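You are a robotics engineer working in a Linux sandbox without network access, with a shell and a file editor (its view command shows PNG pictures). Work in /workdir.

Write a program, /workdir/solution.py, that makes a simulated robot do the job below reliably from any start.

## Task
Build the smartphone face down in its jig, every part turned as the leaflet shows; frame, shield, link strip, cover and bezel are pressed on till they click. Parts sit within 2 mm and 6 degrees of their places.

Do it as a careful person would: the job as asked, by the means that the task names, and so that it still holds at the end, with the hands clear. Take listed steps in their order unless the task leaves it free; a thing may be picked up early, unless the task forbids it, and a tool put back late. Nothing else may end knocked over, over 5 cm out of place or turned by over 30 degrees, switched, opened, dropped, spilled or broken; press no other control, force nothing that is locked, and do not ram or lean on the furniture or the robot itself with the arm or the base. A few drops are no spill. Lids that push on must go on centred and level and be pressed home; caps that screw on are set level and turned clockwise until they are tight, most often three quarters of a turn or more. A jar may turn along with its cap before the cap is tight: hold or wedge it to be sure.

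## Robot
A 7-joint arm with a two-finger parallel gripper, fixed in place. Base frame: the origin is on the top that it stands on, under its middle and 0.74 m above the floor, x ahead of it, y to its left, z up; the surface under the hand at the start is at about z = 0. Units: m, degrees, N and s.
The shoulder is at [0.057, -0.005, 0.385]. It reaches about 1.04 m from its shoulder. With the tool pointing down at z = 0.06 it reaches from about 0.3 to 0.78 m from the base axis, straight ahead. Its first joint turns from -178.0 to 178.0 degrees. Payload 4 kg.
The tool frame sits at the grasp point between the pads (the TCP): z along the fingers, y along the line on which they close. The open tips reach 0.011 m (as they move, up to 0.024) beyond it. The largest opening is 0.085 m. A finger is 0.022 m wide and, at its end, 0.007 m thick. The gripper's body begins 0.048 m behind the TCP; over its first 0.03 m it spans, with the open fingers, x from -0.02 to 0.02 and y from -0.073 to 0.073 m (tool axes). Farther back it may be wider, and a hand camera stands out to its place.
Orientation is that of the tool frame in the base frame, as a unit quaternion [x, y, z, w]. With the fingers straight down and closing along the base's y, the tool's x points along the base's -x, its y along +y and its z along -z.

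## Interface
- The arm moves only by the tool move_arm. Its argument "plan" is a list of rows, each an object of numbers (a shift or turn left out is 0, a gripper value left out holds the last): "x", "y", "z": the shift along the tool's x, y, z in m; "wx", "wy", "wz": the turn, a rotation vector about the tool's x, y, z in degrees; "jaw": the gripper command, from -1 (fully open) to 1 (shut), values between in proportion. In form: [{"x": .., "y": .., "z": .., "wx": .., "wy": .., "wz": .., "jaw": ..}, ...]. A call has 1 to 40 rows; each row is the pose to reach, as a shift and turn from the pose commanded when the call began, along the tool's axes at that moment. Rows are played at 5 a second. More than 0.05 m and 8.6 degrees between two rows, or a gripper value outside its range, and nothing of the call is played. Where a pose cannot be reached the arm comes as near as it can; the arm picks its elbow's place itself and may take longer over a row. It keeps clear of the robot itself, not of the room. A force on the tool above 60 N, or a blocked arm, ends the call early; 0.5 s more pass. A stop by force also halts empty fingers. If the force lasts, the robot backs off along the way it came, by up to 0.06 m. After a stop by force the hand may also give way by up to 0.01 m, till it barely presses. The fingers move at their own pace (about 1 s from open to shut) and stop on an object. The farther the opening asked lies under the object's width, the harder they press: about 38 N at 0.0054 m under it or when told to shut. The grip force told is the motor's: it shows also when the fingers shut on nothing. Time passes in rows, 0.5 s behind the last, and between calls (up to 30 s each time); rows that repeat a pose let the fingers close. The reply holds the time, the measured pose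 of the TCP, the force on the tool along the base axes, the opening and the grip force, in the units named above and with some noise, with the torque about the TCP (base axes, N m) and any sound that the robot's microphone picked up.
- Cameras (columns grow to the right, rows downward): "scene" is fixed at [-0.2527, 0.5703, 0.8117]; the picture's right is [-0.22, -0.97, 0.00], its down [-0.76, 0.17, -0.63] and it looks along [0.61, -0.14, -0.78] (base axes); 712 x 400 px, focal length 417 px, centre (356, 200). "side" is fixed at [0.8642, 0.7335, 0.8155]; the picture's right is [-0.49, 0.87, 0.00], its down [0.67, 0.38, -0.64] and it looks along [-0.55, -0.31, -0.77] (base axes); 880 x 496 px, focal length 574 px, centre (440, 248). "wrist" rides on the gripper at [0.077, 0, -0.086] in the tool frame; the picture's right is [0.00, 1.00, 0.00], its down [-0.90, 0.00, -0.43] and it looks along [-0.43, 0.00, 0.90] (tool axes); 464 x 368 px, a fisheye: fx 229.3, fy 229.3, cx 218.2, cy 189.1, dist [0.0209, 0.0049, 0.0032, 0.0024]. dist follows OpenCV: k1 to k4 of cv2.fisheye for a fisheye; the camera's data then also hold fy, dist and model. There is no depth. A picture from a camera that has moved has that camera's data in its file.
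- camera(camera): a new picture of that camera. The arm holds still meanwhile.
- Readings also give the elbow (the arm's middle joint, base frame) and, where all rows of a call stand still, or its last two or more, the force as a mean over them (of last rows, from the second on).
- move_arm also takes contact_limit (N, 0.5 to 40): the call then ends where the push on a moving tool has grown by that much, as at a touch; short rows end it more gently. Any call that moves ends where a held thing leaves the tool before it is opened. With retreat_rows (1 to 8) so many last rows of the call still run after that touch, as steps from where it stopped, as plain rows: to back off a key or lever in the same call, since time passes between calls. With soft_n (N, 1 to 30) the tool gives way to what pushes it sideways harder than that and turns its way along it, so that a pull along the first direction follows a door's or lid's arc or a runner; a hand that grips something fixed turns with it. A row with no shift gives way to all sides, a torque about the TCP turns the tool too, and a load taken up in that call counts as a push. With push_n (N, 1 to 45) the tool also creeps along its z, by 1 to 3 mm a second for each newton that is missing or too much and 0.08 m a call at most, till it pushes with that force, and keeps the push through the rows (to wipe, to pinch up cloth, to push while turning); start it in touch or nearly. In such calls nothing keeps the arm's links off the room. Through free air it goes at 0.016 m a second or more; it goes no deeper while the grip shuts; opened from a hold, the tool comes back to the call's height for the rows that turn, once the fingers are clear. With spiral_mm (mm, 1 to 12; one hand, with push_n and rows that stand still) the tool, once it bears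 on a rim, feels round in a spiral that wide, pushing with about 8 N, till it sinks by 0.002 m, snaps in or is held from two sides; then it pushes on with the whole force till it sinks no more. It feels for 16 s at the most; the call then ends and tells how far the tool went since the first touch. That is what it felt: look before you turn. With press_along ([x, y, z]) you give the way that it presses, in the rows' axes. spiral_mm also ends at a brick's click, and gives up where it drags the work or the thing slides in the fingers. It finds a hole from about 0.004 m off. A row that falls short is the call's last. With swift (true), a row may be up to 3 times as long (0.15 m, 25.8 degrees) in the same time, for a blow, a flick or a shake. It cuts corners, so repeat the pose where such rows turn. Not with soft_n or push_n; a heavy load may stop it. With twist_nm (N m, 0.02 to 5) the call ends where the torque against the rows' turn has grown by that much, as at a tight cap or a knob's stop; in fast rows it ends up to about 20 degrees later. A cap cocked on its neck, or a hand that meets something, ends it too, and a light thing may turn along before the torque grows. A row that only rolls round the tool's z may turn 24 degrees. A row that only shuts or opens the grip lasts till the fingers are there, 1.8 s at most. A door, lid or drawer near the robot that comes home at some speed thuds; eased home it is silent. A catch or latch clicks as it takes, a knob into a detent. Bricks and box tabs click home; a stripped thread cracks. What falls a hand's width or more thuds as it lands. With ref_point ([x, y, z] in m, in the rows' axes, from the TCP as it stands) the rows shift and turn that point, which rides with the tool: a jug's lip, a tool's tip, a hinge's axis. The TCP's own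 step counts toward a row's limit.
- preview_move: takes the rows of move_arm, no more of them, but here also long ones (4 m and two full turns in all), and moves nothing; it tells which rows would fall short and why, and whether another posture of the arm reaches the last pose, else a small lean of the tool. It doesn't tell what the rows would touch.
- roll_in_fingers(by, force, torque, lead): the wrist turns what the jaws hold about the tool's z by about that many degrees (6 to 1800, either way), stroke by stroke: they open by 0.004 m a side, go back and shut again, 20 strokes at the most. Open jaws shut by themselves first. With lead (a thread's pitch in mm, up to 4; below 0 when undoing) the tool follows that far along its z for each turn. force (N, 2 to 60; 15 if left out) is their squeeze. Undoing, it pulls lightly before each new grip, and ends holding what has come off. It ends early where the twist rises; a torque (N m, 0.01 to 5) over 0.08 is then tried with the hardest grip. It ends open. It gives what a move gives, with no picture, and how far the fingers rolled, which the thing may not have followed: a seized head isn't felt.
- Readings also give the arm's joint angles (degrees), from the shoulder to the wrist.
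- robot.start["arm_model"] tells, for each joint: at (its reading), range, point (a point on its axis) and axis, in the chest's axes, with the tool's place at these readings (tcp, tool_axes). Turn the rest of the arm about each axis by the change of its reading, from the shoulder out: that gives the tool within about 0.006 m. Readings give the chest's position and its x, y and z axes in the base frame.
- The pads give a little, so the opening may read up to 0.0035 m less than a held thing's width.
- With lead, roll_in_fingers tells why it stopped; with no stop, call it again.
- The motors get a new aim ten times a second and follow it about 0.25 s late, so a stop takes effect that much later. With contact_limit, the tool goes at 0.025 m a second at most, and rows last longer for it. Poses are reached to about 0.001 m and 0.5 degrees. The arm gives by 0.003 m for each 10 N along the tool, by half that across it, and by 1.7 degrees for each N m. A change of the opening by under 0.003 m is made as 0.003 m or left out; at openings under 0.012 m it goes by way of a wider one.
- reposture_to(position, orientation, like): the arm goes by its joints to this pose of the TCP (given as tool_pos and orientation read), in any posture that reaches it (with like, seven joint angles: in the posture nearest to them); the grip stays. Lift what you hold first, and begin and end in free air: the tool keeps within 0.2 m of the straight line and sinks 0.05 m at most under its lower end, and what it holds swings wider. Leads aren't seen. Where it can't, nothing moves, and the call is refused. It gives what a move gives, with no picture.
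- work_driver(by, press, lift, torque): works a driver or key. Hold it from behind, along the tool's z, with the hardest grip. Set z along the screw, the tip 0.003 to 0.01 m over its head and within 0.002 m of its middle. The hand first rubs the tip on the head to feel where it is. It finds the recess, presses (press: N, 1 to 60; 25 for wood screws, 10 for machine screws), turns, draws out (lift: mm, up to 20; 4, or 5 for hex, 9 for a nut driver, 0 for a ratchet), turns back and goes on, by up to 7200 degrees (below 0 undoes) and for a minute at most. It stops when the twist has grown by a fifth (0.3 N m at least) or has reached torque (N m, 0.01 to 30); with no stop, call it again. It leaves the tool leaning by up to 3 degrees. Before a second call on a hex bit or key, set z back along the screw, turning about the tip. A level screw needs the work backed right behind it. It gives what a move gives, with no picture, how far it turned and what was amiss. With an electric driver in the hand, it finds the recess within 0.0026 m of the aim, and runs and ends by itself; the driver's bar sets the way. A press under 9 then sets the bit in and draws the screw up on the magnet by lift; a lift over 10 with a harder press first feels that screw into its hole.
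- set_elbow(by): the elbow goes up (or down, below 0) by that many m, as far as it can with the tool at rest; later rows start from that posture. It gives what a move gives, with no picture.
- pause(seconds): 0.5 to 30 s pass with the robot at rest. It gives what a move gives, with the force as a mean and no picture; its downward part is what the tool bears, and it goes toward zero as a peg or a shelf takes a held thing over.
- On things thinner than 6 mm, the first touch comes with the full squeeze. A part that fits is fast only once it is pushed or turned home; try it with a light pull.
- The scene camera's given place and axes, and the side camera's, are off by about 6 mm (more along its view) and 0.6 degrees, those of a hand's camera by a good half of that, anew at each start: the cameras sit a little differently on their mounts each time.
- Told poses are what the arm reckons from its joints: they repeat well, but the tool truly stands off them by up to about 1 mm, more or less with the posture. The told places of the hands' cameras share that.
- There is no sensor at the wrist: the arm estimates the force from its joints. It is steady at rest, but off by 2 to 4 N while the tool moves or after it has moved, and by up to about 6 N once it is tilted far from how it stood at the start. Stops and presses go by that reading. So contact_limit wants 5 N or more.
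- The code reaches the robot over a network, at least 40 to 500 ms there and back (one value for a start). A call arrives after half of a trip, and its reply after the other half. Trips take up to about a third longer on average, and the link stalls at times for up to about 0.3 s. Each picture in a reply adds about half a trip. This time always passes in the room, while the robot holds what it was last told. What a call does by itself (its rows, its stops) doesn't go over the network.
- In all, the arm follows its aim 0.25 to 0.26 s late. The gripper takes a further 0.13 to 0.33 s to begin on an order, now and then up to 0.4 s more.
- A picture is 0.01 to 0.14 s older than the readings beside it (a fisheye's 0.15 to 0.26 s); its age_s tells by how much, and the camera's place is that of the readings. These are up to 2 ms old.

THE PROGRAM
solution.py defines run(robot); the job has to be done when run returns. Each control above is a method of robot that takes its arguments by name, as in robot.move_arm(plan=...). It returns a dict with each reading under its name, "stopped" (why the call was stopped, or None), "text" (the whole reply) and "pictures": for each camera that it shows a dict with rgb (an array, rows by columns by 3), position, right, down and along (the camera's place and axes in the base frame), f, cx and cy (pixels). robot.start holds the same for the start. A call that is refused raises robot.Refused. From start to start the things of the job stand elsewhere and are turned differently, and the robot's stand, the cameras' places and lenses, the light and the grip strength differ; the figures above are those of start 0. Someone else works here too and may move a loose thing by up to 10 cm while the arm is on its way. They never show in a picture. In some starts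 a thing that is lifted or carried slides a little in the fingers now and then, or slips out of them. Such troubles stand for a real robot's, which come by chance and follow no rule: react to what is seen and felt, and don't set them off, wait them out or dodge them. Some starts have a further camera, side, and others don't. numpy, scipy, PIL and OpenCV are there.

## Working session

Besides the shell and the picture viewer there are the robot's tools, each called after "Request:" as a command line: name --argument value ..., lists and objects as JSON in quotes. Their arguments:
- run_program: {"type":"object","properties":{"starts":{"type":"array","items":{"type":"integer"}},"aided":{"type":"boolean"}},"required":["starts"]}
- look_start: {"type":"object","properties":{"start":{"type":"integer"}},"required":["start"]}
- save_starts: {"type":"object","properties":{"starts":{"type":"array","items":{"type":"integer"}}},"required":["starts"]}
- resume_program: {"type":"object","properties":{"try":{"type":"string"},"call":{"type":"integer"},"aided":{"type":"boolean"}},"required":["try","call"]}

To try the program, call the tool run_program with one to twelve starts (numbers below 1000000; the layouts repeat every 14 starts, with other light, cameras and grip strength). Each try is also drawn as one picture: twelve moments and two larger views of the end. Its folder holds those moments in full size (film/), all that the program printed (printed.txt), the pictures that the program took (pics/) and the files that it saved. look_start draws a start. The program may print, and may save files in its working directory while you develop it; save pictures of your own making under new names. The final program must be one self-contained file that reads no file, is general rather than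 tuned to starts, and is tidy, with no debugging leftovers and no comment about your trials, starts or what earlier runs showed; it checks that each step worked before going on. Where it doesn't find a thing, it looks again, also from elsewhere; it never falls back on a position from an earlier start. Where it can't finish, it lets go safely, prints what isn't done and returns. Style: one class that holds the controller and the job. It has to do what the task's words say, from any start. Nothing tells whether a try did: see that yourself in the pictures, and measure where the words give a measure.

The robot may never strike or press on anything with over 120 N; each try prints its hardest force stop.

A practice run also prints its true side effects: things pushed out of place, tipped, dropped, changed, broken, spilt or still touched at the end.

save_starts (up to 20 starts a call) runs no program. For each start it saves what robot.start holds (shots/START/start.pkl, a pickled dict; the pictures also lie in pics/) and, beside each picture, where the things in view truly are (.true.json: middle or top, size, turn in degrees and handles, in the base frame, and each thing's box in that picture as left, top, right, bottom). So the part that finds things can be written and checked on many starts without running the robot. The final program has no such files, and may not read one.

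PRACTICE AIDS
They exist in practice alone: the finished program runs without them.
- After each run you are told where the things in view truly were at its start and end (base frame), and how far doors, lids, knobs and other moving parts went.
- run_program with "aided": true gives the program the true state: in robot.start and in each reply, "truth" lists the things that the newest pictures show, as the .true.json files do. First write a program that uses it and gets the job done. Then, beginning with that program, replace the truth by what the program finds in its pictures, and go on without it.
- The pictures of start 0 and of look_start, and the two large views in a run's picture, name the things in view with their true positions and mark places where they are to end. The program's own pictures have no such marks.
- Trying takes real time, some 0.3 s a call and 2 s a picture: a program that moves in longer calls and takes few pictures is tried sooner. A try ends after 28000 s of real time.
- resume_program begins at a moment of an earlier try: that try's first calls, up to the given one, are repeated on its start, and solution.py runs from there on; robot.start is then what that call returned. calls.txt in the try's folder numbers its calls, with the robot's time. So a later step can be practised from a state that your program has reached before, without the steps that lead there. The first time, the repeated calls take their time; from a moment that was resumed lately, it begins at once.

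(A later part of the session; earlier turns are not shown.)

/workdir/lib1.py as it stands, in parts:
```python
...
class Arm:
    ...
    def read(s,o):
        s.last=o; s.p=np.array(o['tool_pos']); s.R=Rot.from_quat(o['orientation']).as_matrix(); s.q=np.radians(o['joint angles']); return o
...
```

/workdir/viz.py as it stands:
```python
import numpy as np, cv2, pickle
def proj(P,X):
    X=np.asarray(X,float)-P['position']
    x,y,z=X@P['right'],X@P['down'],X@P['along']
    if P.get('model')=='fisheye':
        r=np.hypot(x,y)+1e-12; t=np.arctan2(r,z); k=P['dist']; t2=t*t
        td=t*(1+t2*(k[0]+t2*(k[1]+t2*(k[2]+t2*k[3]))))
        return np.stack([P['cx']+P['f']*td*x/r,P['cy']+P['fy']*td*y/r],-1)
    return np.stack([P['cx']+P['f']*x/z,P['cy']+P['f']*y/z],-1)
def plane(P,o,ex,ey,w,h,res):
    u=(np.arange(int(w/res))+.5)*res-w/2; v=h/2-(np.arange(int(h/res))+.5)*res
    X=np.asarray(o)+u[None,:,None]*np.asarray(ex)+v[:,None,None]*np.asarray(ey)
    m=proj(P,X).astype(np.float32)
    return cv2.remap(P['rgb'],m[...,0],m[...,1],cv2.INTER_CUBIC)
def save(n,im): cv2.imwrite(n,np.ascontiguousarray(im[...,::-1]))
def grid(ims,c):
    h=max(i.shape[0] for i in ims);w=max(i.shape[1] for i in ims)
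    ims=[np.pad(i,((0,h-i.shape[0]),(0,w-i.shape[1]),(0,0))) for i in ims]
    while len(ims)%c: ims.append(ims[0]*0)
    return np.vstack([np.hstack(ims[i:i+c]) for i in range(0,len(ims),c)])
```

View /workdir/tmp/a.png

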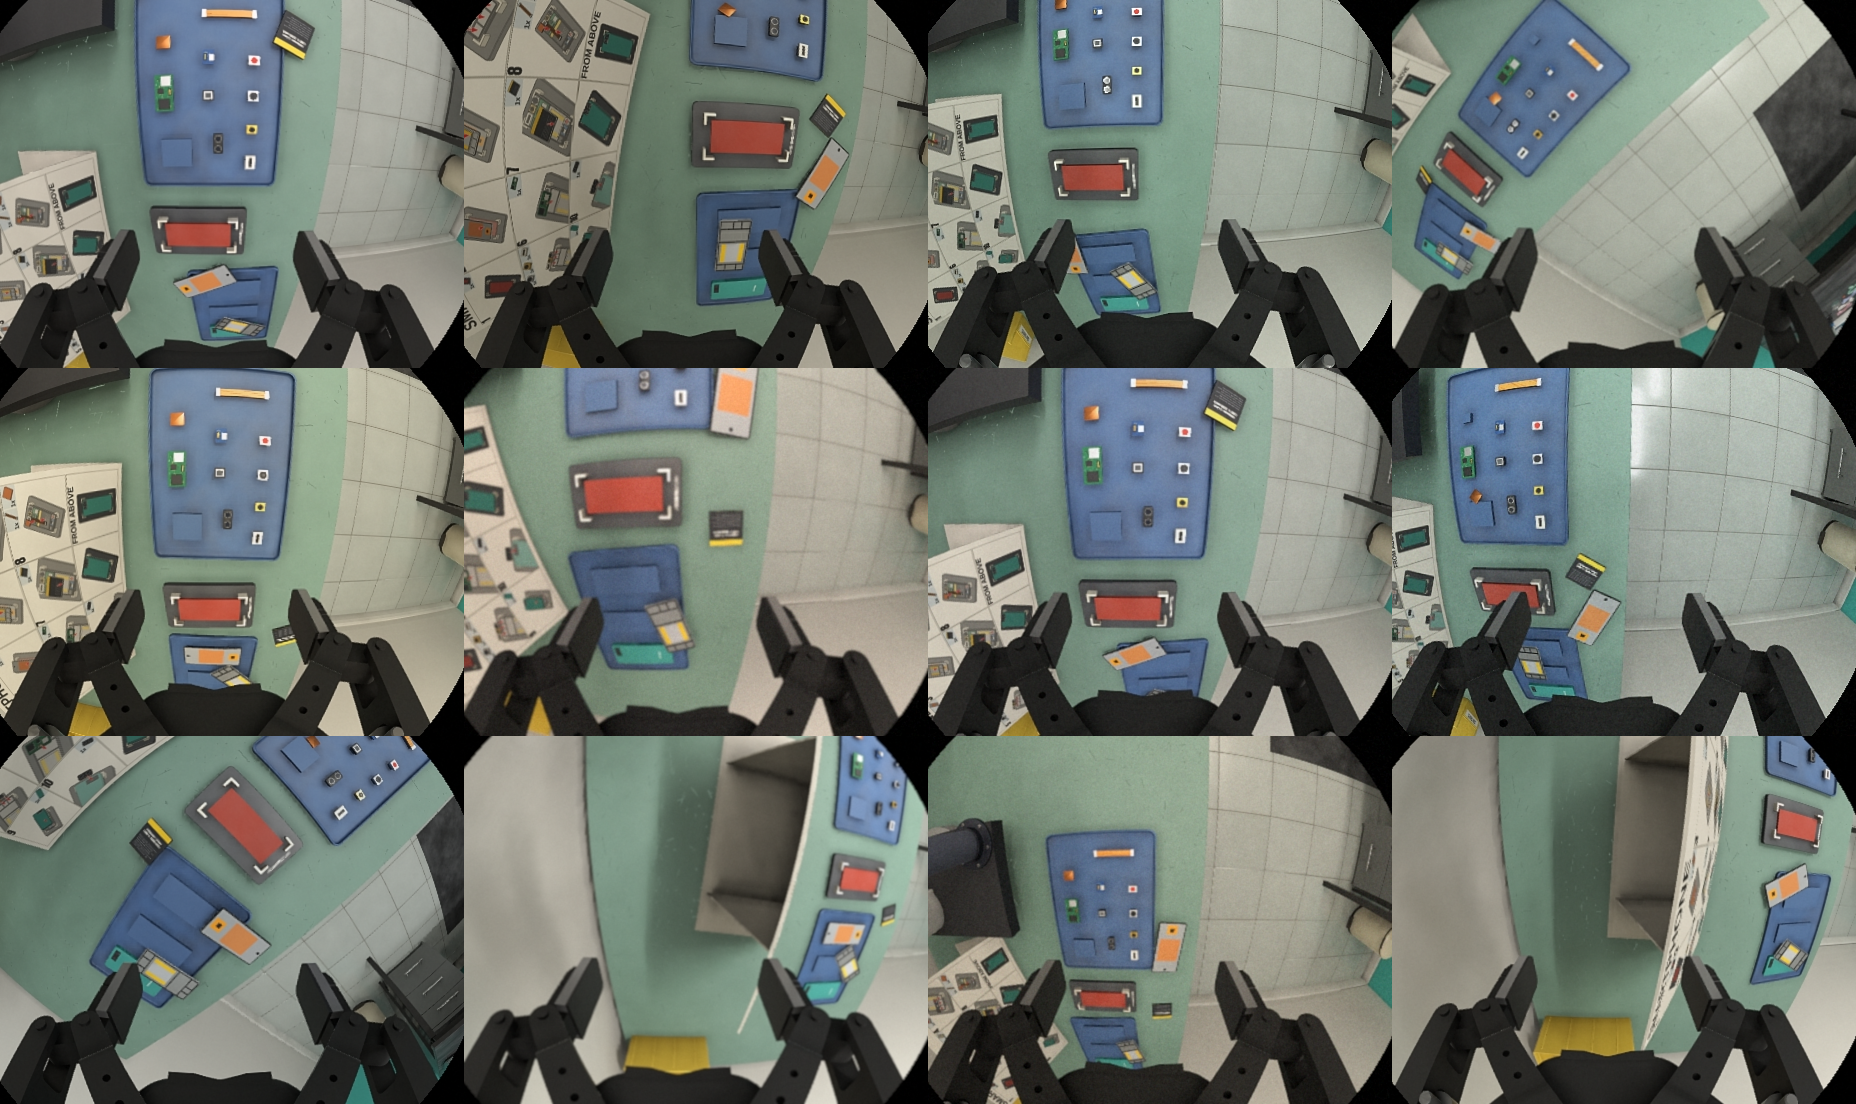

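View /workdir/tmp/b.png

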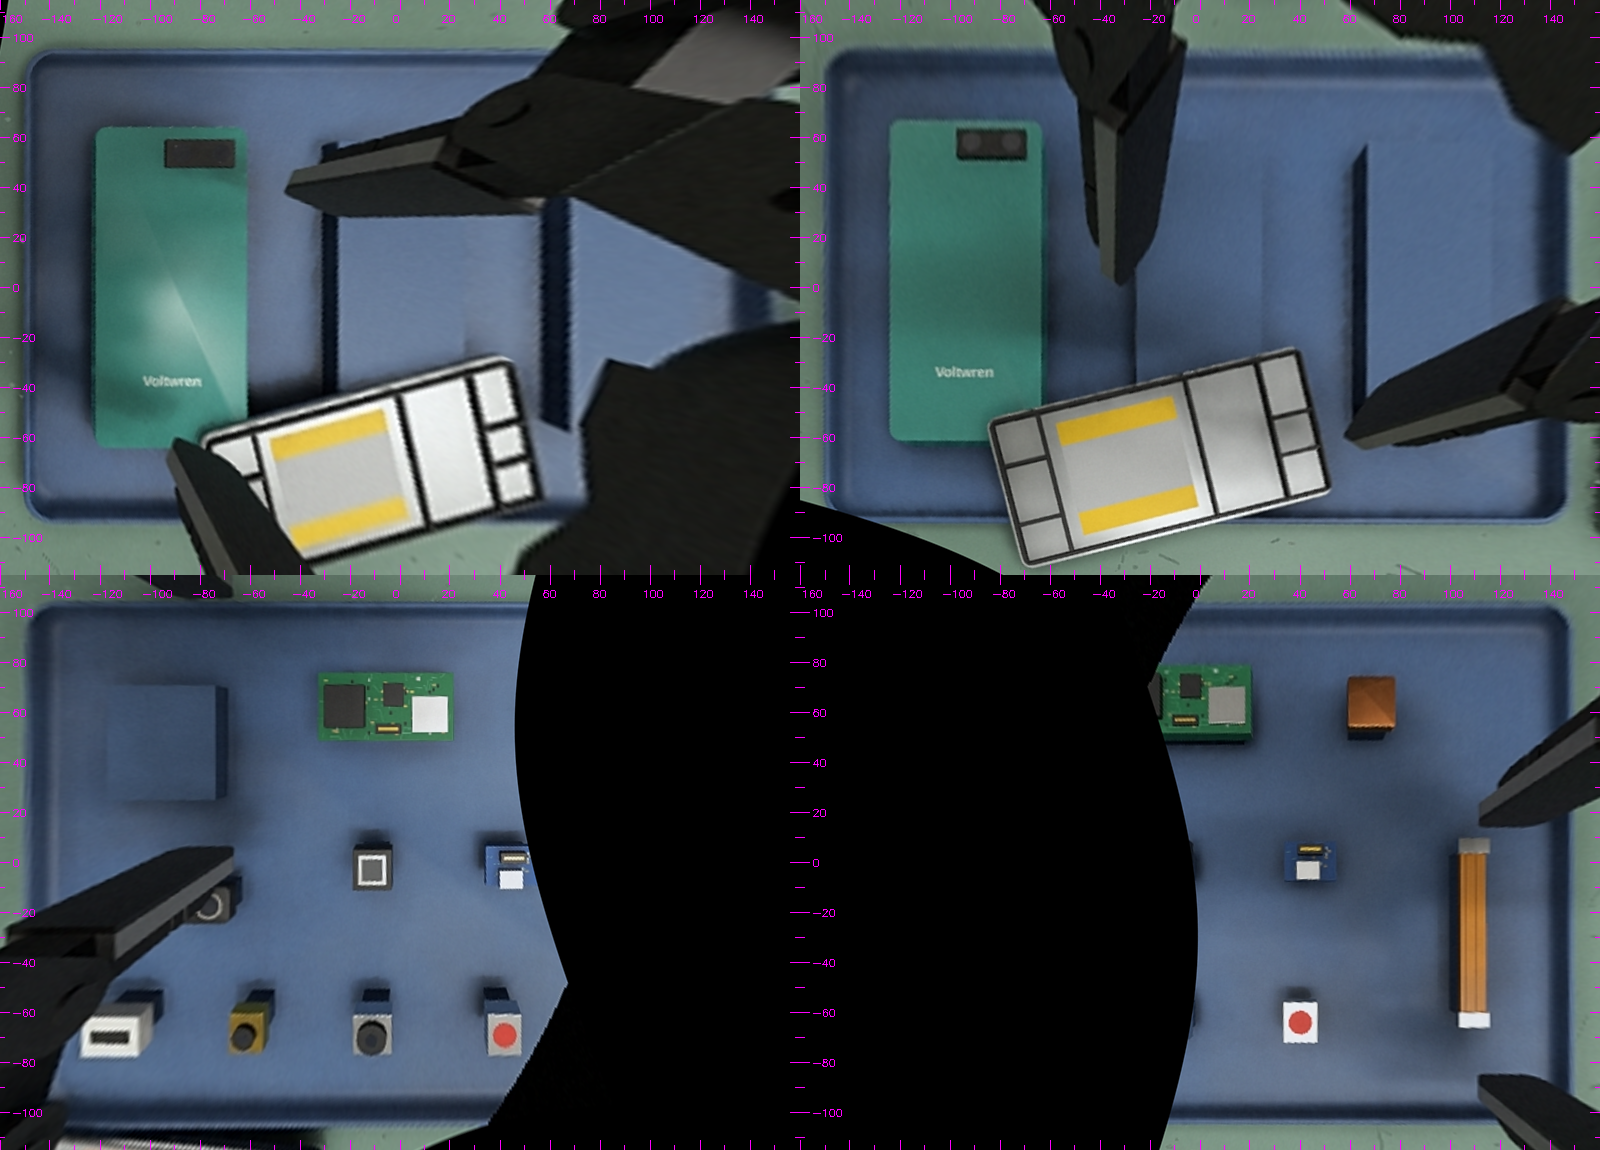

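```bash
cd /workdir; mkdir -p src; cat > src/00_head.py <<'EOF'
"""Builds the smartphone in its jig, in the order and the turn that the leaflet shows."""
import itertools

import cv2
import numpy as np
from scipy.spatial.transform import Rotation

MM = 1e-3
DEG = np.pi / 180

# Typical look of each surface, and how far its hue may stray.
COLOURS = {
    'table': ((125, 150, 128), .06), 'tray': ((76, 99, 143), .09), 'dark': ((58, 58, 60), .09),
    'grey': ((175, 177, 180), .055), 'white': ((225, 222, 210), .06), 'red': ((200, 72, 60), .2),
    'orange': ((228, 150, 82), .15), 'yellow': ((222, 188, 45), .18), 'gold': ((225, 190, 85), .2),
    'copper': ((195, 112, 55), .19), 'teal': ((60, 140, 120), .12), 'green': ((55, 125, 70), .13),
    'blue': ((42, 80, 140), .13), 'slate': ((85, 85, 88), .07),
}

# Each thing is a stack of plates: (x, y, width, length, bottom, top, colour), in mm from the middle of
# its underside, with y toward the top end of the phone. A length of 0 makes the plate a disc.
MODELS = {
    'jig': [(0, 0, 100, 166, 0, 13, 'slate'), (0, 0, 48.2, 112.3, 13, 20, 'red')]
    + [(a * 32.4, b * 57, 3.6, 20, 13, 26, 'white') for a in (-1, 1) for b in (-1, 1)]
    + [(a * 24.2, b * 65.3, 13, 3.4, 13, 26, 'white') for a in (-1, 1) for b in (-1, 1)],
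    'display': [(0, 0, 60, 126, 0, 3, 'dark'), (0, 0, 55.8, 122, 3, 3, 'grey'), (0, 2.55, 46.8, 55.2, 3, 3, 'orange'),
                (0, -47.2, 22.2, 20.3, 3, 3, 'orange'), (0, -45.5, 9, 7.2, 3, 3, 'dark'),
                (0, 54.5, 5.8, 0, 3, 3, 'dark')],
    'frame': [(0, 0, 60, 126, 0, 3, 'grey')]
    + [(a * 17.7, -14.35, 8.8, 46.2, 3, 3, 'yellow') for a in (-1, 1)]
    + [(a * 27.55, 0, 1.6, 123.4, 3, 5, 'dark') for a in (-1, 1)]
    + [(0, y, 53.5, 1.6, 3, 5, 'dark') for y in (-60.9, -43.3, 14.6, 43.7, 60.9)]
    + [(x, y, 1.6, 16, 3, 5, 'dark') for x, y in ((-10.35, -52.1), (12.4, -52.1), (-4.45, 52.3), (10.6, 52.3))],
    'motor': [(0, 0, 12.7, 14.8, 0, 6, 'grey'), (0, 0, 8.7, 0, 6, 6, 'red')],
    'charging board': [(0, 0, 20, 14.8, 0, 3.5, 'blue'), (-1, -3.8, 9, 7, 3.5, 4.5, 'grey'),
                       (0, 4.2, 9.8, 4.2, 3.5, 5, 'dark'), (0, 4.4, 8, 1.8, 5, 5, 'gold')],
    'loudspeaker': [(0, 0, 14.8, 14.8, 0, 6, 'dark'), (0, 0, 10.6, 11.2, 6, 6, 'grey'), (0, 0, 7.6, 8.3, 6, 6, 'dark')],
    'silver camera': [(0, 0, 14.5, 14.6, 0, 6, 'grey'), (0, 0, 11, 0, 6, 7, 'dark')],
    'gold camera': [(0, 0, 12.4, 14.6, 0, 6, 'gold'), (0, 0, 8.4, 0, 6, 7, 'dark')],
    'earpiece': [(0, 0, 20.7, 14.7, 0, 6, 'white'), (0, 0, 14.6, 4.8, 6, 6, 'dark')],
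    'main board': [(0, 0, 52.2, 26.3, 0, 3.5, 'green'), (-15.9, 0, 15.8, 16.6, 3.5, 5.5, 'dark'),
                   (3, 4.5, 7.8, 9, 3.5, 4.5, 'dark'), (17, -3, 14, 14, 3.5, 5.5, 'grey'),
                   (0.9, -8.7, 9.8, 4, 3.5, 5, 'dark'), (0.9, -8.7, 8, 1.6, 5, 5, 'gold')],
    'battery': [(0, 0, 52.2, 55, 0, 5, 'dark'), (0, 23.1, 51.8, 8.8, 5, 5, 'yellow')],
    'shield': [(0, 0, 18.6, 19.8, 0, 3, 'copper')],
    'link strip': [(0, 0, 10, 62.6, 1, 2, 'orange')] + [(0, b * 34.2, 11.8, 5.9, 0, 2, 'grey') for b in (-1, 1)],
    'cover': [(0, 0, 60, 126, 0, 8.7, 'teal'), (10.6, 52.6, 27, 11, 8.7, 10.7, 'dark')],
    'bezel': [(0, 0, 30, 14, 0, 4, 'dark')] + [(a * 7.5, 0, 10.3, 0, 4, 4, 'grey') for a in (-1, 1)]
    + [(a * 7.5, 0, 8.6, 0, 4, 4, 'dark') for a in (-1, 1)],
    'small tray': [(0, 0, 300, 210, 0, 4, 'tray'), (-95, 48, 43, 46, 4, 11, 'tray')]
    + [(a * 147.5, 0, 5, 210, 4, 11, 'tray') for a in (-1, 1)] + [(0, b * 102.5, 300, 5, 4, 11, 'tray') for b in (-1, 1)],
    'large tray': [(0, 0, 300, 190, 0, 4, 'tray'), (0, 0, 50, 116, 4, 11, 'tray'), (92, 0, 50, 116, 4, 11, 'tray')]
    + [(a * 147.5, 0, 5, 190, 4, 11, 'tray') for a in (-1, 1)] + [(0, b * 92.5, 300, 5, 4, 11, 'tray') for b in (-1, 1)],
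}
EOF
cat > src/20_vision.py <<'EOF'
    # ------------------------------------------------------------------ geometry

    @staticmethod
    def pose(position=(0, 0, 0), turn=(0, 0, 0)):
        """A 4 x 4 pose from a position and a rotation vector."""
        matrix = np.eye(4)
        matrix[:3, :3] = cv2.Rodrigues(np.array(turn, float))[0]
        matrix[:3, 3] = position
        return matrix

    @staticmethod
    def apply(pose, points):
        return points @ pose[:3, :3].T + pose[:3, 3]

    @staticmethod
    def turn_of(pose):
        return Rotation.from_matrix(pose[:3, :3]).as_rotvec()

    @staticmethod
    def yaw_of(pose):
        return np.arctan2(pose[1, 0] - pose[0, 1], pose[0, 0] + pose[1, 1])

    @staticmethod
    def tilt_of(pose):
        return np.arccos(min(1, abs(pose[2, 2])))

    def level(self, pose):
        return self.pose(pose[:3, 3], (0, 0, self.yaw_of(pose)))

    def shifted(self, pose, shift):
        return self.pose(shift) @ pose

    def gap(self, first, second):
        """The shift and the turn that lead from the first pose to the second, along the axes of the first."""
        between = np.linalg.inv(first) @ second
        return between[:3, 3], self.turn_of(between)

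    # ------------------------------------------------------------------ models

    def build_model(self, plates):
        """Turns a stack of plates into boxes, and into sample points on the edges that show from above."""
        shape = np.array([plate[:6] for plate in plates], float) * MM
        disc = shape[:, 3] == 0
        shape[disc, 3] = shape[disc, 2]
        half = shape[:, 2:4] / 2
        solid = shape[:, 5] > shape[:, 4]
        model = dict(shape=shape, disc=disc, colours=[plate[6] for plate in plates],
                     size=np.append(2 * (abs(shape[:, :2]) + half).max(0), shape[:, 5].max()),
                     middles=np.c_[shape[:, :2], shape[:, 4:6].mean(1)][solid],
                     halves=np.c_[half * np.where(disc, .8, 1)[:, None], (shape[:, 5] - shape[:, 4]) / 2][solid])
        spacing = np.clip(model['size'][:2].mean() / 40, .7 * MM, 4 * MM)
        points, normals, owners = [], [], []
        for index, middle in enumerate(shape[:, :2]):
            if disc[index]:
                angles = np.linspace(0, 2 * np.pi, int(2 * np.pi * half[index, 0] / spacing) + 4, endpoint=False)
                outward = np.c_[np.cos(angles), np.sin(angles)]
                rim = outward * half[index]
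            else:
                rim, outward = [], []
                for normal in np.array([(1, 0), (-1, 0), (0, 1), (0, -1)]):
                    side = abs(normal[::-1]) * half[index]
                    run = .88 * side.sum() - .5 * MM
                    for share in np.linspace(-1, 1, int(2 * run / spacing) + 1) if run > spacing / 2 else ():
                        rim.append(normal * half[index] + abs(normal[::-1]) * run * share)
                        outward.append(normal)
            points += list(middle + np.array(rim))
            normals += list(outward)
            owners += [index] * len(rim)
        points, normals, owners = np.array(points), np.array(normals, float), np.array(owners)
        inner = self.top_plate(model, points - .25 * MM * normals)
        outer = self.top_plate(model, points + .25 * MM * normals)
        names = np.array(model['colours'] + [''])
        keep = (inner == owners) & (names[inner] != names[outer]) & ((outer < 0) | (shape[outer, 5] <= shape[inner, 5]))
        inner, outer = inner[keep], outer[keep]
        rgb = np.array([COLOURS[name][0] for name in model['colours']], float)
        step = (rgb[outer] - rgb[inner]) * (outer >= 0)[:, None]
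        model.update(points=np.c_[points[keep], shape[inner, 5]], normals=np.c_[normals[keep], np.zeros(keep.sum())],
                     feet=np.where(outer < 0, shape[inner, 4], shape[outer, 5]), inner=names[inner], outline=outer < 0,
                     step=step / np.maximum(np.linalg.norm(step, axis=1), 1)[:, None])
        return model

    @staticmethod
    def top_plate(model, points):
        """For each point of the plan view, the index of the plate that shows there, or -1."""
        found = np.full(points.shape[:-1], -1)
        for index in np.argsort(model['shape'][:, 5], kind='stable'):
            offset = abs(points - model['shape'][index, :2]) / (model['shape'][index, 2:4] / 2)
            found[(np.linalg.norm(offset, axis=-1) if model['disc'][index] else offset.max(-1)) <= 1] = index
        return found

    def boxes_of(self, name, pose):
        return pose, self.models[name]['middles'], self.models[name]['halves']

    @staticmethod
    def tip_reach(width):
        """How far the finger tips stand beyond the grasp point at an opening."""
        return np.sqrt((57.5 * MM) ** 2 - (width / 2 - 5.5 * MM) ** 2) - 33.2 * MM

    def hand_boxes(self, tool, width):
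        """The fingers, their links and the gripper's body."""
        tip, inner = self.tip_reach(width), width / 2
        middles = [(0, 0, -.098)]
        halves = [(.038, .04, .05)]
        for side in (-1, 1):
            middles += [(0, side * (inner + .0035), tip - .019), (0, side * (inner + .011), tip - .036),
                        (0, side * (inner + .03) / 2 + side * .008, tip - .068)]
            halves += [(.011, .0035, .019), (.012, .011, .014), (.02, (inner + .04) / 2, .024)]
        return tool, np.array(middles), np.array(halves)

    def hidden(self, points, eye, bodies, margin=0.0):
        """Which of the points lie behind one of the bodies (pose, box middles, box half sizes), seen from the eye."""
        result = np.zeros(len(points), bool)
        for pose, middles, halves in bodies:
            back = np.linalg.inv(pose)
            start = self.apply(back, points)
            ray = self.apply(back, eye) - start
            ray[abs(ray) < 1e-9] = 1e-9
            grown = halves + (margin, margin, 0)
            low = (middles - grown - start[:, None]) / ray[:, None]
            high = (middles + grown - start[:, None]) / ray[:, None]
            enter, leave = np.minimum(low, high).max(2), np.maximum(low, high).min(2)
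            result |= (leave > np.maximum(enter, 0) + .002).any(1)
        return result

    # ------------------------------------------------------------------ pictures

    def view_of(self, picture, hand=None):
        view = dict(picture, image=picture['rgb'].astype(np.float32) * self.balance, hand=hand, mounted=np.eye(4))
        view['mounted'][:3] = np.c_[picture['right'], picture['down'], picture['along'], picture['position']]
        return view

    def eye_of(self, view):
        return view['mounted'] @ self.mount if view['hand'] else view['mounted']

    def project(self, view, points):
        """The pixels of points in the base frame, and whether they are in the picture."""
        eye = self.eye_of(view)
        local = (points - eye[:3, 3]) @ eye[:3, :3]
        radius = np.hypot(local[..., 0], local[..., 1]) + 1e-12
        angle = np.arctan2(radius, local[..., 2])
        if view.get('model') == 'fisheye':
            scale = angle * np.polyval(np.append(view['dist'][::-1], 1), angle ** 2) / radius
        else:
            scale = 1 / np.maximum(local[..., 2], 1e-3)
        pixels = local[..., :2] * scale[..., None] * (view['f'], view.get('fy', view['f'])) + (view['cx'], view['cy'])
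        rows, columns = view['image'].shape[:2]
        inside = (pixels > 3).all(-1) & (pixels < (columns - 4, rows - 4)).all(-1) & (angle < 57 * DEG)
        return pixels, inside

    @staticmethod
    def sample(view, pixels):
        flat = pixels.reshape(len(pixels), -1, 2).astype(np.float32)
        values = cv2.remap(view['image'], flat, None, cv2.INTER_CUBIC, borderMode=cv2.BORDER_REPLICATE)
        return values.reshape(pixels.shape[:-1] + (3,))

    @staticmethod
    def hue_of(rgb):
        red, green, blue = np.moveaxis(np.asarray(rgb, np.float32), -1, 0)
        mean = (red + green + blue) / 3 + 12
        return np.stack([(red - green) / mean, ((red + green) / 2 - blue) / mean], -1) * .7

    def likeness(self, rgb, colour):
        """How well pixels match a colour, from 0 to 1. Bright metal loses its hue in a highlight."""
        typical, spread = COLOURS[colour]
        match = 1 / (1 + (((self.hue_of(rgb) - self.hue_of(typical)) / spread) ** 2).sum(-1) ** 2 / 2)
        light = rgb.mean(-1)
        if colour == 'dark':
            return match * np.clip((135 - light) / 55, 0, 1)
        if colour == 'slate':
            return match * np.clip((185 - light) / 50, 0, 1)
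        if colour in ('grey', 'white'):
            return match * np.clip((light - 60) / 55, 0, 1)
        if colour in ('gold', 'copper'):
            return np.maximum(match, np.clip((light - 190) / 40, 0, 1) * np.clip((rgb[..., 0] - rgb[..., 2]) / 30, 0, 1))
        return match

    # ------------------------------------------------------------------ fitting a model to pictures

    def match_edges(self, name, pose, view, reach, bodies):
        """Looks for each visible edge point of a model within reach pixels of where the pose puts it.

        Returns the points, how the edge's pixel offset grows as they move, the offsets found and their weights.
        """
        model, eye = self.models[name], self.eye_of(view)[:3, 3]
        normals = model['normals'] @ pose[:3, :3].T
        tops = self.apply(pose, model['points'])
        feet = self.apply(pose, np.c_[model['points'][:, :2], model['feet']])
        facing = ((eye - tops) * normals).sum(1) > 0
        black = np.isin(model['inner'], ('dark', 'slate'))
        points = np.where((facing & black)[:, None], feet, tops)
        pixels, inside = self.project(view, points)
        slope = np.stack([self.project(view, points + axis)[0] - pixels for axis in np.eye(3) * 1e-5], -1) / 1e-5
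        along = np.einsum('nij,nj->ni', slope, np.cross(pose[:3, 2], normals))
        along /= np.linalg.norm(along, axis=1)[:, None]
        across = along[:, ::-1] * (-1, 1)
        gradient = np.einsum('ni,nij->nj', across, slope)
        flank = abs((gradient * (tops - feet)).sum(1)) * (facing & ~black)
        trust = np.where(flank > 3.5, .25, np.exp(-(flank / .8) ** 2))
        seen = inside & (trust > .1) & ~self.hidden(points + normals * .1 * MM, eye, [self.boxes_of(name, pose)])
        seen[seen] = ~self.hidden(points[seen], eye, bodies, .6 * MM)
        if view['hand']:
            seen[seen] = ~self.hidden(points[seen], eye, [view['hand']], -.6 * MM if name == self.held else 2 * MM)
        if not seen.any():
            return np.zeros((0, 3)), np.zeros((0, 3)), np.zeros(0), np.zeros(0), np.zeros(0)
        offsets = np.arange(-reach - 2, reach + 2.01, .25)
        lines = pixels[seen, None] + across[seen, None] * offsets[:, None]
        profile = sum(self.sample(view, lines + along[seen, None] * side) for side in (-1, 0, 1)) / 3
        change = profile[:, 12:-4] - profile[:, 4:-12]
        strength = np.where(model['outline'][seen, None], np.linalg.norm(change, axis=2),
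                            np.einsum('nsc,nc->ns', change, model['step'][seen]))
        belongs = np.zeros(strength.shape)
        for colour in set(model['inner'][seen]):
            rows = model['inner'][seen] == colour
            within, beyond = self.likeness(profile[rows, 2:-14], colour), self.likeness(profile[rows, 14:-2], colour)
            belongs[rows] = .25 + .75 * np.clip(within * (1.4 - beyond), 0, 1)
        offsets = offsets[8:-8]
        peak = np.zeros(strength.shape, bool)
        peak[:, 1:-1] = (strength[:, 1:-1] >= strength[:, :-2]) & (strength[:, 1:-1] > strength[:, 2:])
        merit = peak * np.sqrt(np.maximum(strength, 0)) * belongs * np.exp(-.5 * (offsets / reach) ** 2)
        rows, best = np.arange(len(merit)), np.clip(merit.argmax(1), 1, len(offsets) - 2)
        before, at, after = (strength[rows, best + k] for k in (-1, 0, 1))
        found = offsets[best] + .125 * np.clip((after - before) / np.maximum(2 * at - before - after, 1e-6), -1, 1)
        clear = peak[rows, best] * np.clip((at - 6) / 22, 0, 1) * np.sqrt(belongs[rows, best])
        return points[seen], gradient[seen], found, clear * trust[seen], trust[seen]

    def fit(self, name, pose, views, spread, reaches=(6, 4, 3, 2, 2), bodies=()):
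        """Moves a pose till the model's edges lie on those in the views.

        spread tells how far it may be off: along x, y and z in mm, then in tilt and in yaw in degrees.
        Returns the pose and the share of the visible edges that agree with it.
        """
        prior = 1 / np.r_[np.array(spread[:3]) * MM, np.array(spread)[[3, 3, 4]] * DEG] ** 2
        centre = self.pose((0, 0, self.models[name]['points'][:, 2].mean()))
        first = now = pose @ centre
        share = 0.0
        for reach in reaches:
            terms = [self.match_edges(name, now @ np.linalg.inv(centre), view, reach, bodies) for view in views]
            points, gradient, found, weight, trust = map(np.concatenate, zip(*terms))
            if trust.sum() < 12:
                return pose, 0.0
            jacobian = np.c_[gradient @ now[:3, :3], np.cross(points - now[:3, 3], gradient) @ now[:3, :3]]
            strayed, step = np.concatenate(self.gap(first, now)), np.zeros(6)
            for scale in np.array([.5, .35, .25, .25]) * reach:
                weighted = jacobian.T * (weight / (1 + ((found - jacobian @ step) / scale) ** 2))
                step = np.linalg.solve(weighted @ jacobian + np.diag(prior), weighted @ found - prior * strayed)
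            now = now @ self.pose(step[:3], step[3:])
            share = (weight * (abs(found - jacobian @ step) < .8)).sum() / trust.sum()
        return now @ np.linalg.inv(centre), share

    def colour_score(self, name, pose, views, bodies=()):
        """How well the colours on a thing's top agree with the views, from 0 to 1."""
        model = self.models[name]
        grid = np.stack(np.meshgrid(*[np.linspace(-.46, .46, 31) * side for side in model['size'][:2]]), -1).reshape(-1, 2)
        plates = self.top_plate(model, grid)
        points = self.apply(pose, np.c_[grid, model['shape'][plates, 5] + .1 * MM])[plates >= 0]
        colours = np.array(model['colours'])[plates[plates >= 0]]
        matches = {colour: [] for colour in set(colours)}
        for view in views:
            pixels, seen = self.project(view, points)
            seen &= ~self.hidden(points, self.eye_of(view)[:3, 3], list(bodies) + ([view['hand']] if view['hand'] else []))
            rgb = self.sample(view, pixels[None])[0]
            for colour in matches:
                matches[colour] += list(self.likeness(rgb[seen & (colours == colour)], colour))
        means = [(np.mean(values), np.sqrt(len(values))) for values in matches.values() if values]
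        if not means:
            return 0.0
        means, weights = np.array(means).T
        return float(np.exp(np.average(np.log(means + .02), weights=weights)))

    def plan_view(self, view, centre, radius, height, cell):
        """The picture as seen straight from above on a level plane, and where it shows that plane."""
        steps = np.arange(-radius, radius, cell)
        points = np.stack(np.broadcast_arrays(centre[0] + steps[None], centre[1] + steps[:, None], height), -1)
        pixels, seen = self.project(view, points)
        if view['hand']:
            coarse = points[::4, ::4]
            blocked = self.hidden(coarse.reshape(-1, 3), self.eye_of(view)[:3, 3], [view['hand']], 2 * MM)
            seen &= ~np.kron(blocked.reshape(coarse.shape[:2]), np.ones((4, 4), bool))[:len(steps), :len(steps)]
        return self.sample(view, pixels), seen, points

    def candidates(self, name, view, centre, radius, height, count=3):
        """The likeliest level poses of a thing with its top near a height, by its pattern of colours: (score, pose)."""
        model = self.models[name]
        size = model['size']
        cell = max(.9 * MM, size[:2].mean() / 45)
        span = np.hypot(*size[:2]) / 2 + 4 * cell
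        rgb, seen, points = self.plan_view(view, centre, radius + span, height, cell)
        colours = sorted(set(model['colours']))
        maps = {colour: np.where(seen, self.likeness(rgb, colour), .25).astype(np.float32) for colour in colours}
        reach = int(span / cell)
        grid = np.stack(np.meshgrid(*[np.arange(-reach, reach + 1) * cell] * 2), -1)
        best = yaws = 0
        for yaw in np.arange(0, 360, 8 if size[:2].max() > .04 else 15) * DEG:
            local = grid @ self.pose(turn=(0, 0, yaw))[:2, :2]
            plates = self.top_plate(model, local)
            beyond = (abs(local) - size[:2] / 2).max(-1)
            ring = (beyond > cell) & (beyond < 4 * cell)
            total = weights = 0
            for colour in colours:
                own = np.append(np.array(model['colours']) == colour, False)[plates]
                other = (ring | (plates >= 0)) & ~own
                if own.any():
                    kernel = (own / own.sum() - .7 * other / other.sum()).astype(np.float32)
                    weight = own.sum() ** .25
                    total = total + weight * np.log(np.maximum(cv2.matchTemplate(maps[colour], kernel, cv2.TM_CCORR), 0) + .05)
                    weights += weight
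            score = np.exp(total / weights)
            yaws, best = np.where(score > best, yaw, yaws), np.maximum(score, best)
        found = []
        for _ in range(count):
            row, column = np.unravel_index(best.argmax(), best.shape)
            place = points[row + reach, column + reach] - (0, 0, model['points'][:, 2].mean())
            found.append((float(best[row, column]), self.pose(place, (0, 0, yaws[row, column]))))
            cv2.circle(best, (int(column), int(row)), int(size[:2].min() / cell * .6) + 1, 0, -1)
        return found
EOF
cat > off.py <<'EOF'
import pickle,glob,json,numpy as np,cv2,time
from scipy.spatial.transform import Rotation
src=open('src/00_head.py').read()+'''
class B:
    def __init__(self):
        self.models={n:self.build_model(p) for n,p in MODELS.items()}
        self.mount=np.eye(4); self.balance=np.ones(3,np.float32); self.held=None
'''+open('src/20_vision.py').read()
exec(src)
def loadv(b,f):
    o=pickle.load(open(f,'rb')); T=np.eye(4); T[:3,:3]=Rotation.from_quat(o['orientation']).as_matrix(); T[:3,3]=o['tool_pos']
    return b.view_of(o['pictures']['wrist'],b.hand_boxes(T,o['width']))
def fmt(T): return f"{np.round(T[:3,3]*1e3,2)} {Rotation.from_matrix(T[:3,:3]).as_euler('ZYX',degrees=True).round(1)}"
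def draw(b,name,T,v,scale=4,pad=14,bodies=()):
    pts,g,f,w,t=b.match_edges(name,T,v,2,bodies)
    allp=b.project(v,b.apply(T,b.models[name]['points']))[0]
    lo=np.maximum(allp.min(0)-pad,0).astype(int); hi=np.minimum(allp.max(0)+pad,v['rgb'].shape[1::-1]).astype(int)
    if (hi<=lo).any(): return np.zeros((10,10,3),np.uint8)
    if scale>20: scale=scale/(hi-lo).max()
    im=cv2.resize(v['rgb'][lo[1]:hi[1],lo[0]:hi[0]],None,fx=scale,fy=scale,interpolation=cv2.INTER_CUBIC)
    for u,ff,ww in zip(b.project(v,pts)[0],f,w):
        c=(0,255,0) if abs(ff)<.8 and ww>.1 else (255,0,255)
        cv2.circle(im,tuple(np.round(((u-lo+.5)*scale-.5)*16).astype(int)),14,c,-1,cv2.LINE_AA,4)
    return im
from viz import save,grid
EOF
cat > t1.py <<'EOF'
from off import *
b=B(); c=np.load('cal0.npy'); b.mount=b.pose(c[:3],c[3:6])
D={'jig':('jig',8,(.34,.355,0),180),'display':('display',3,(.196,.511,.006),-97),'frame':('frame',4,(.586,.417,.012),108),'motor':('motor',3,(.06,.437,.011),180),'charging board':('motor',3,(.056,.375,.011),180),'loudspeaker':('silver',3,(.11,.375,.011),180),'silver camera':('silver',3,(.11,.437,.011),180),'gold camera':('ear',3,(.158,.437,.011),180),'earpiece':('ear',3,(.208,.437,.011),180),'main board':('board',3,(.105,.313,.011),180),'battery':('battery',3,(.395,.505,0),-87),'shield':('shield',3,(.032,.313,.011),180),'link strip':('strip',3,(-.008,.403,.011),180),'cover':('cover',4,(.668,.354,.004),-176),'bezel':('ear',3,(.18,.389,.011),180)}
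def views(n): return [loadv(b,f'runs/006_start0/{D[n][0]}{k}.pkl') for k in range(D[n][1])]
if __name__=='__main__':
  ims=[];P={}
  for n,(f,k,p,yaw) in D.items():
    V=views(n); t=time.time()
    C=b.candidates(n,V[0],p,0.12,0.016); t1=time.time()-t
    T,s=b.fit(n,C[0][1],V,(10,10,10,15,10),(10,8,6,4,3,2,2)); P[n]=T
    print(n.ljust(15),[round(x[0],2) for x in C],fmt(T),p,round(s,2),round(b.colour_score(n,T,V),2),round(t1,2),round(time.time()-t-t1,2))
    ims.append(draw(b,n,T,V[1],330))
  save('tmp/a.png',grid(ims,5)); pickle.dump(P,open('tmp/P.pkl','wb'))
EOF
python3 t1.py
```

```text
jig             [0.68, 0.28, 0.23] [339.95 355.84   0.39] [ 0.  -0.1  0.3] (0.34, 0.355, 0) 0.86 0.76 0.19 0.26
display         [0.56, 0.22, 0.21] [196.28 511.16   5.41] [-97.1  -9.4   0.7] (0.196, 0.511, 0.006) 0.9 0.88 0.15 0.13
frame           [0.66, 0.42, 0.22] [585.97 417.81  11.06] [108.    0.9  -1.8] (0.586, 0.417, 0.012) 0.83 0.9 0.25 0.28
motor           [0.9, 0.22, 0.22] [ 59.5  438.4   10.37] [0.5 0.8 3.7] (0.06, 0.437, 0.011) 1.0 0.87 0.06 0.05
charging board  [0.53, 0.2, 0.19] [ 55.5  376.36  10.09] [-179.6   -1.6   -5.2] (0.056, 0.375, 0.011) 0.7 0.57 0.15 0.06
loudspeaker     [0.79, 0.5, 0.49] [109.7  375.78  10.83] [ 0.1 -0.4 -1.3] (0.11, 0.375, 0.011) 0.89 0.88 0.06 0.06
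silver camera   [0.8, 0.34, 0.31] [109.63 437.54  10.42] [-0.2 -0.6 -3.1] (0.11, 0.437, 0.011) 0.99 0.83 0.06 0.05
gold camera     [0.44, 0.42, 0.29] [205.55 437.32  14.59] [ 90.9  -9.5 -13.2] (0.158, 0.437, 0.011) 0.39 0.49 0.05 0.04
earpiece        [0.89, 0.39, 0.38] [207.25 437.26  12.03] [ 0.2  2.  -2.1] (0.208, 0.437, 0.011) 1.0 0.93 0.09 0.05
main board      [0.68, 0.19, 0.18] [104.61 313.83  10.97] [-180.     1.2   -0.4] (0.105, 0.313, 0.011) 0.74 0.66 0.4 0.15
battery         [0.73, 0.37, 0.27] [ 3.9526e+02  5.0578e+02 -3.4000e-01] [-87.    0.   -0.3] (0.395, 0.505, 0) 0.97 0.92 0.18 0.08
shield          [0.8, 0.34, 0.29] [ 32.49 313.82  11.72] [-89.3  -7.7   5.5] (0.032, 0.313, 0.011) 0.7 0.88 0.07 0.04
link strip      [0.78, 0.3, 0.27] [ -8.66 404.16  10.88] [ 0.1 -0.2 -0.8] (-0.008, 0.403, 0.011) 0.95 0.82 0.24 0.07
cover           [0.78, 0.47, 0.35] [667.7  354.49   3.68] [-1.762e+02  2.000e-01  1.000e-01] (0.668, 0.354, 0.004) 0.76 0.75 0.09 0.09
bezel           [0.77, 0.4, 0.39] [179.83 390.14  11.92] [ 0.1 -0.2  3.1] (0.18, 0.389, 0.011) 0.73 0.74 0.11 0.12
```

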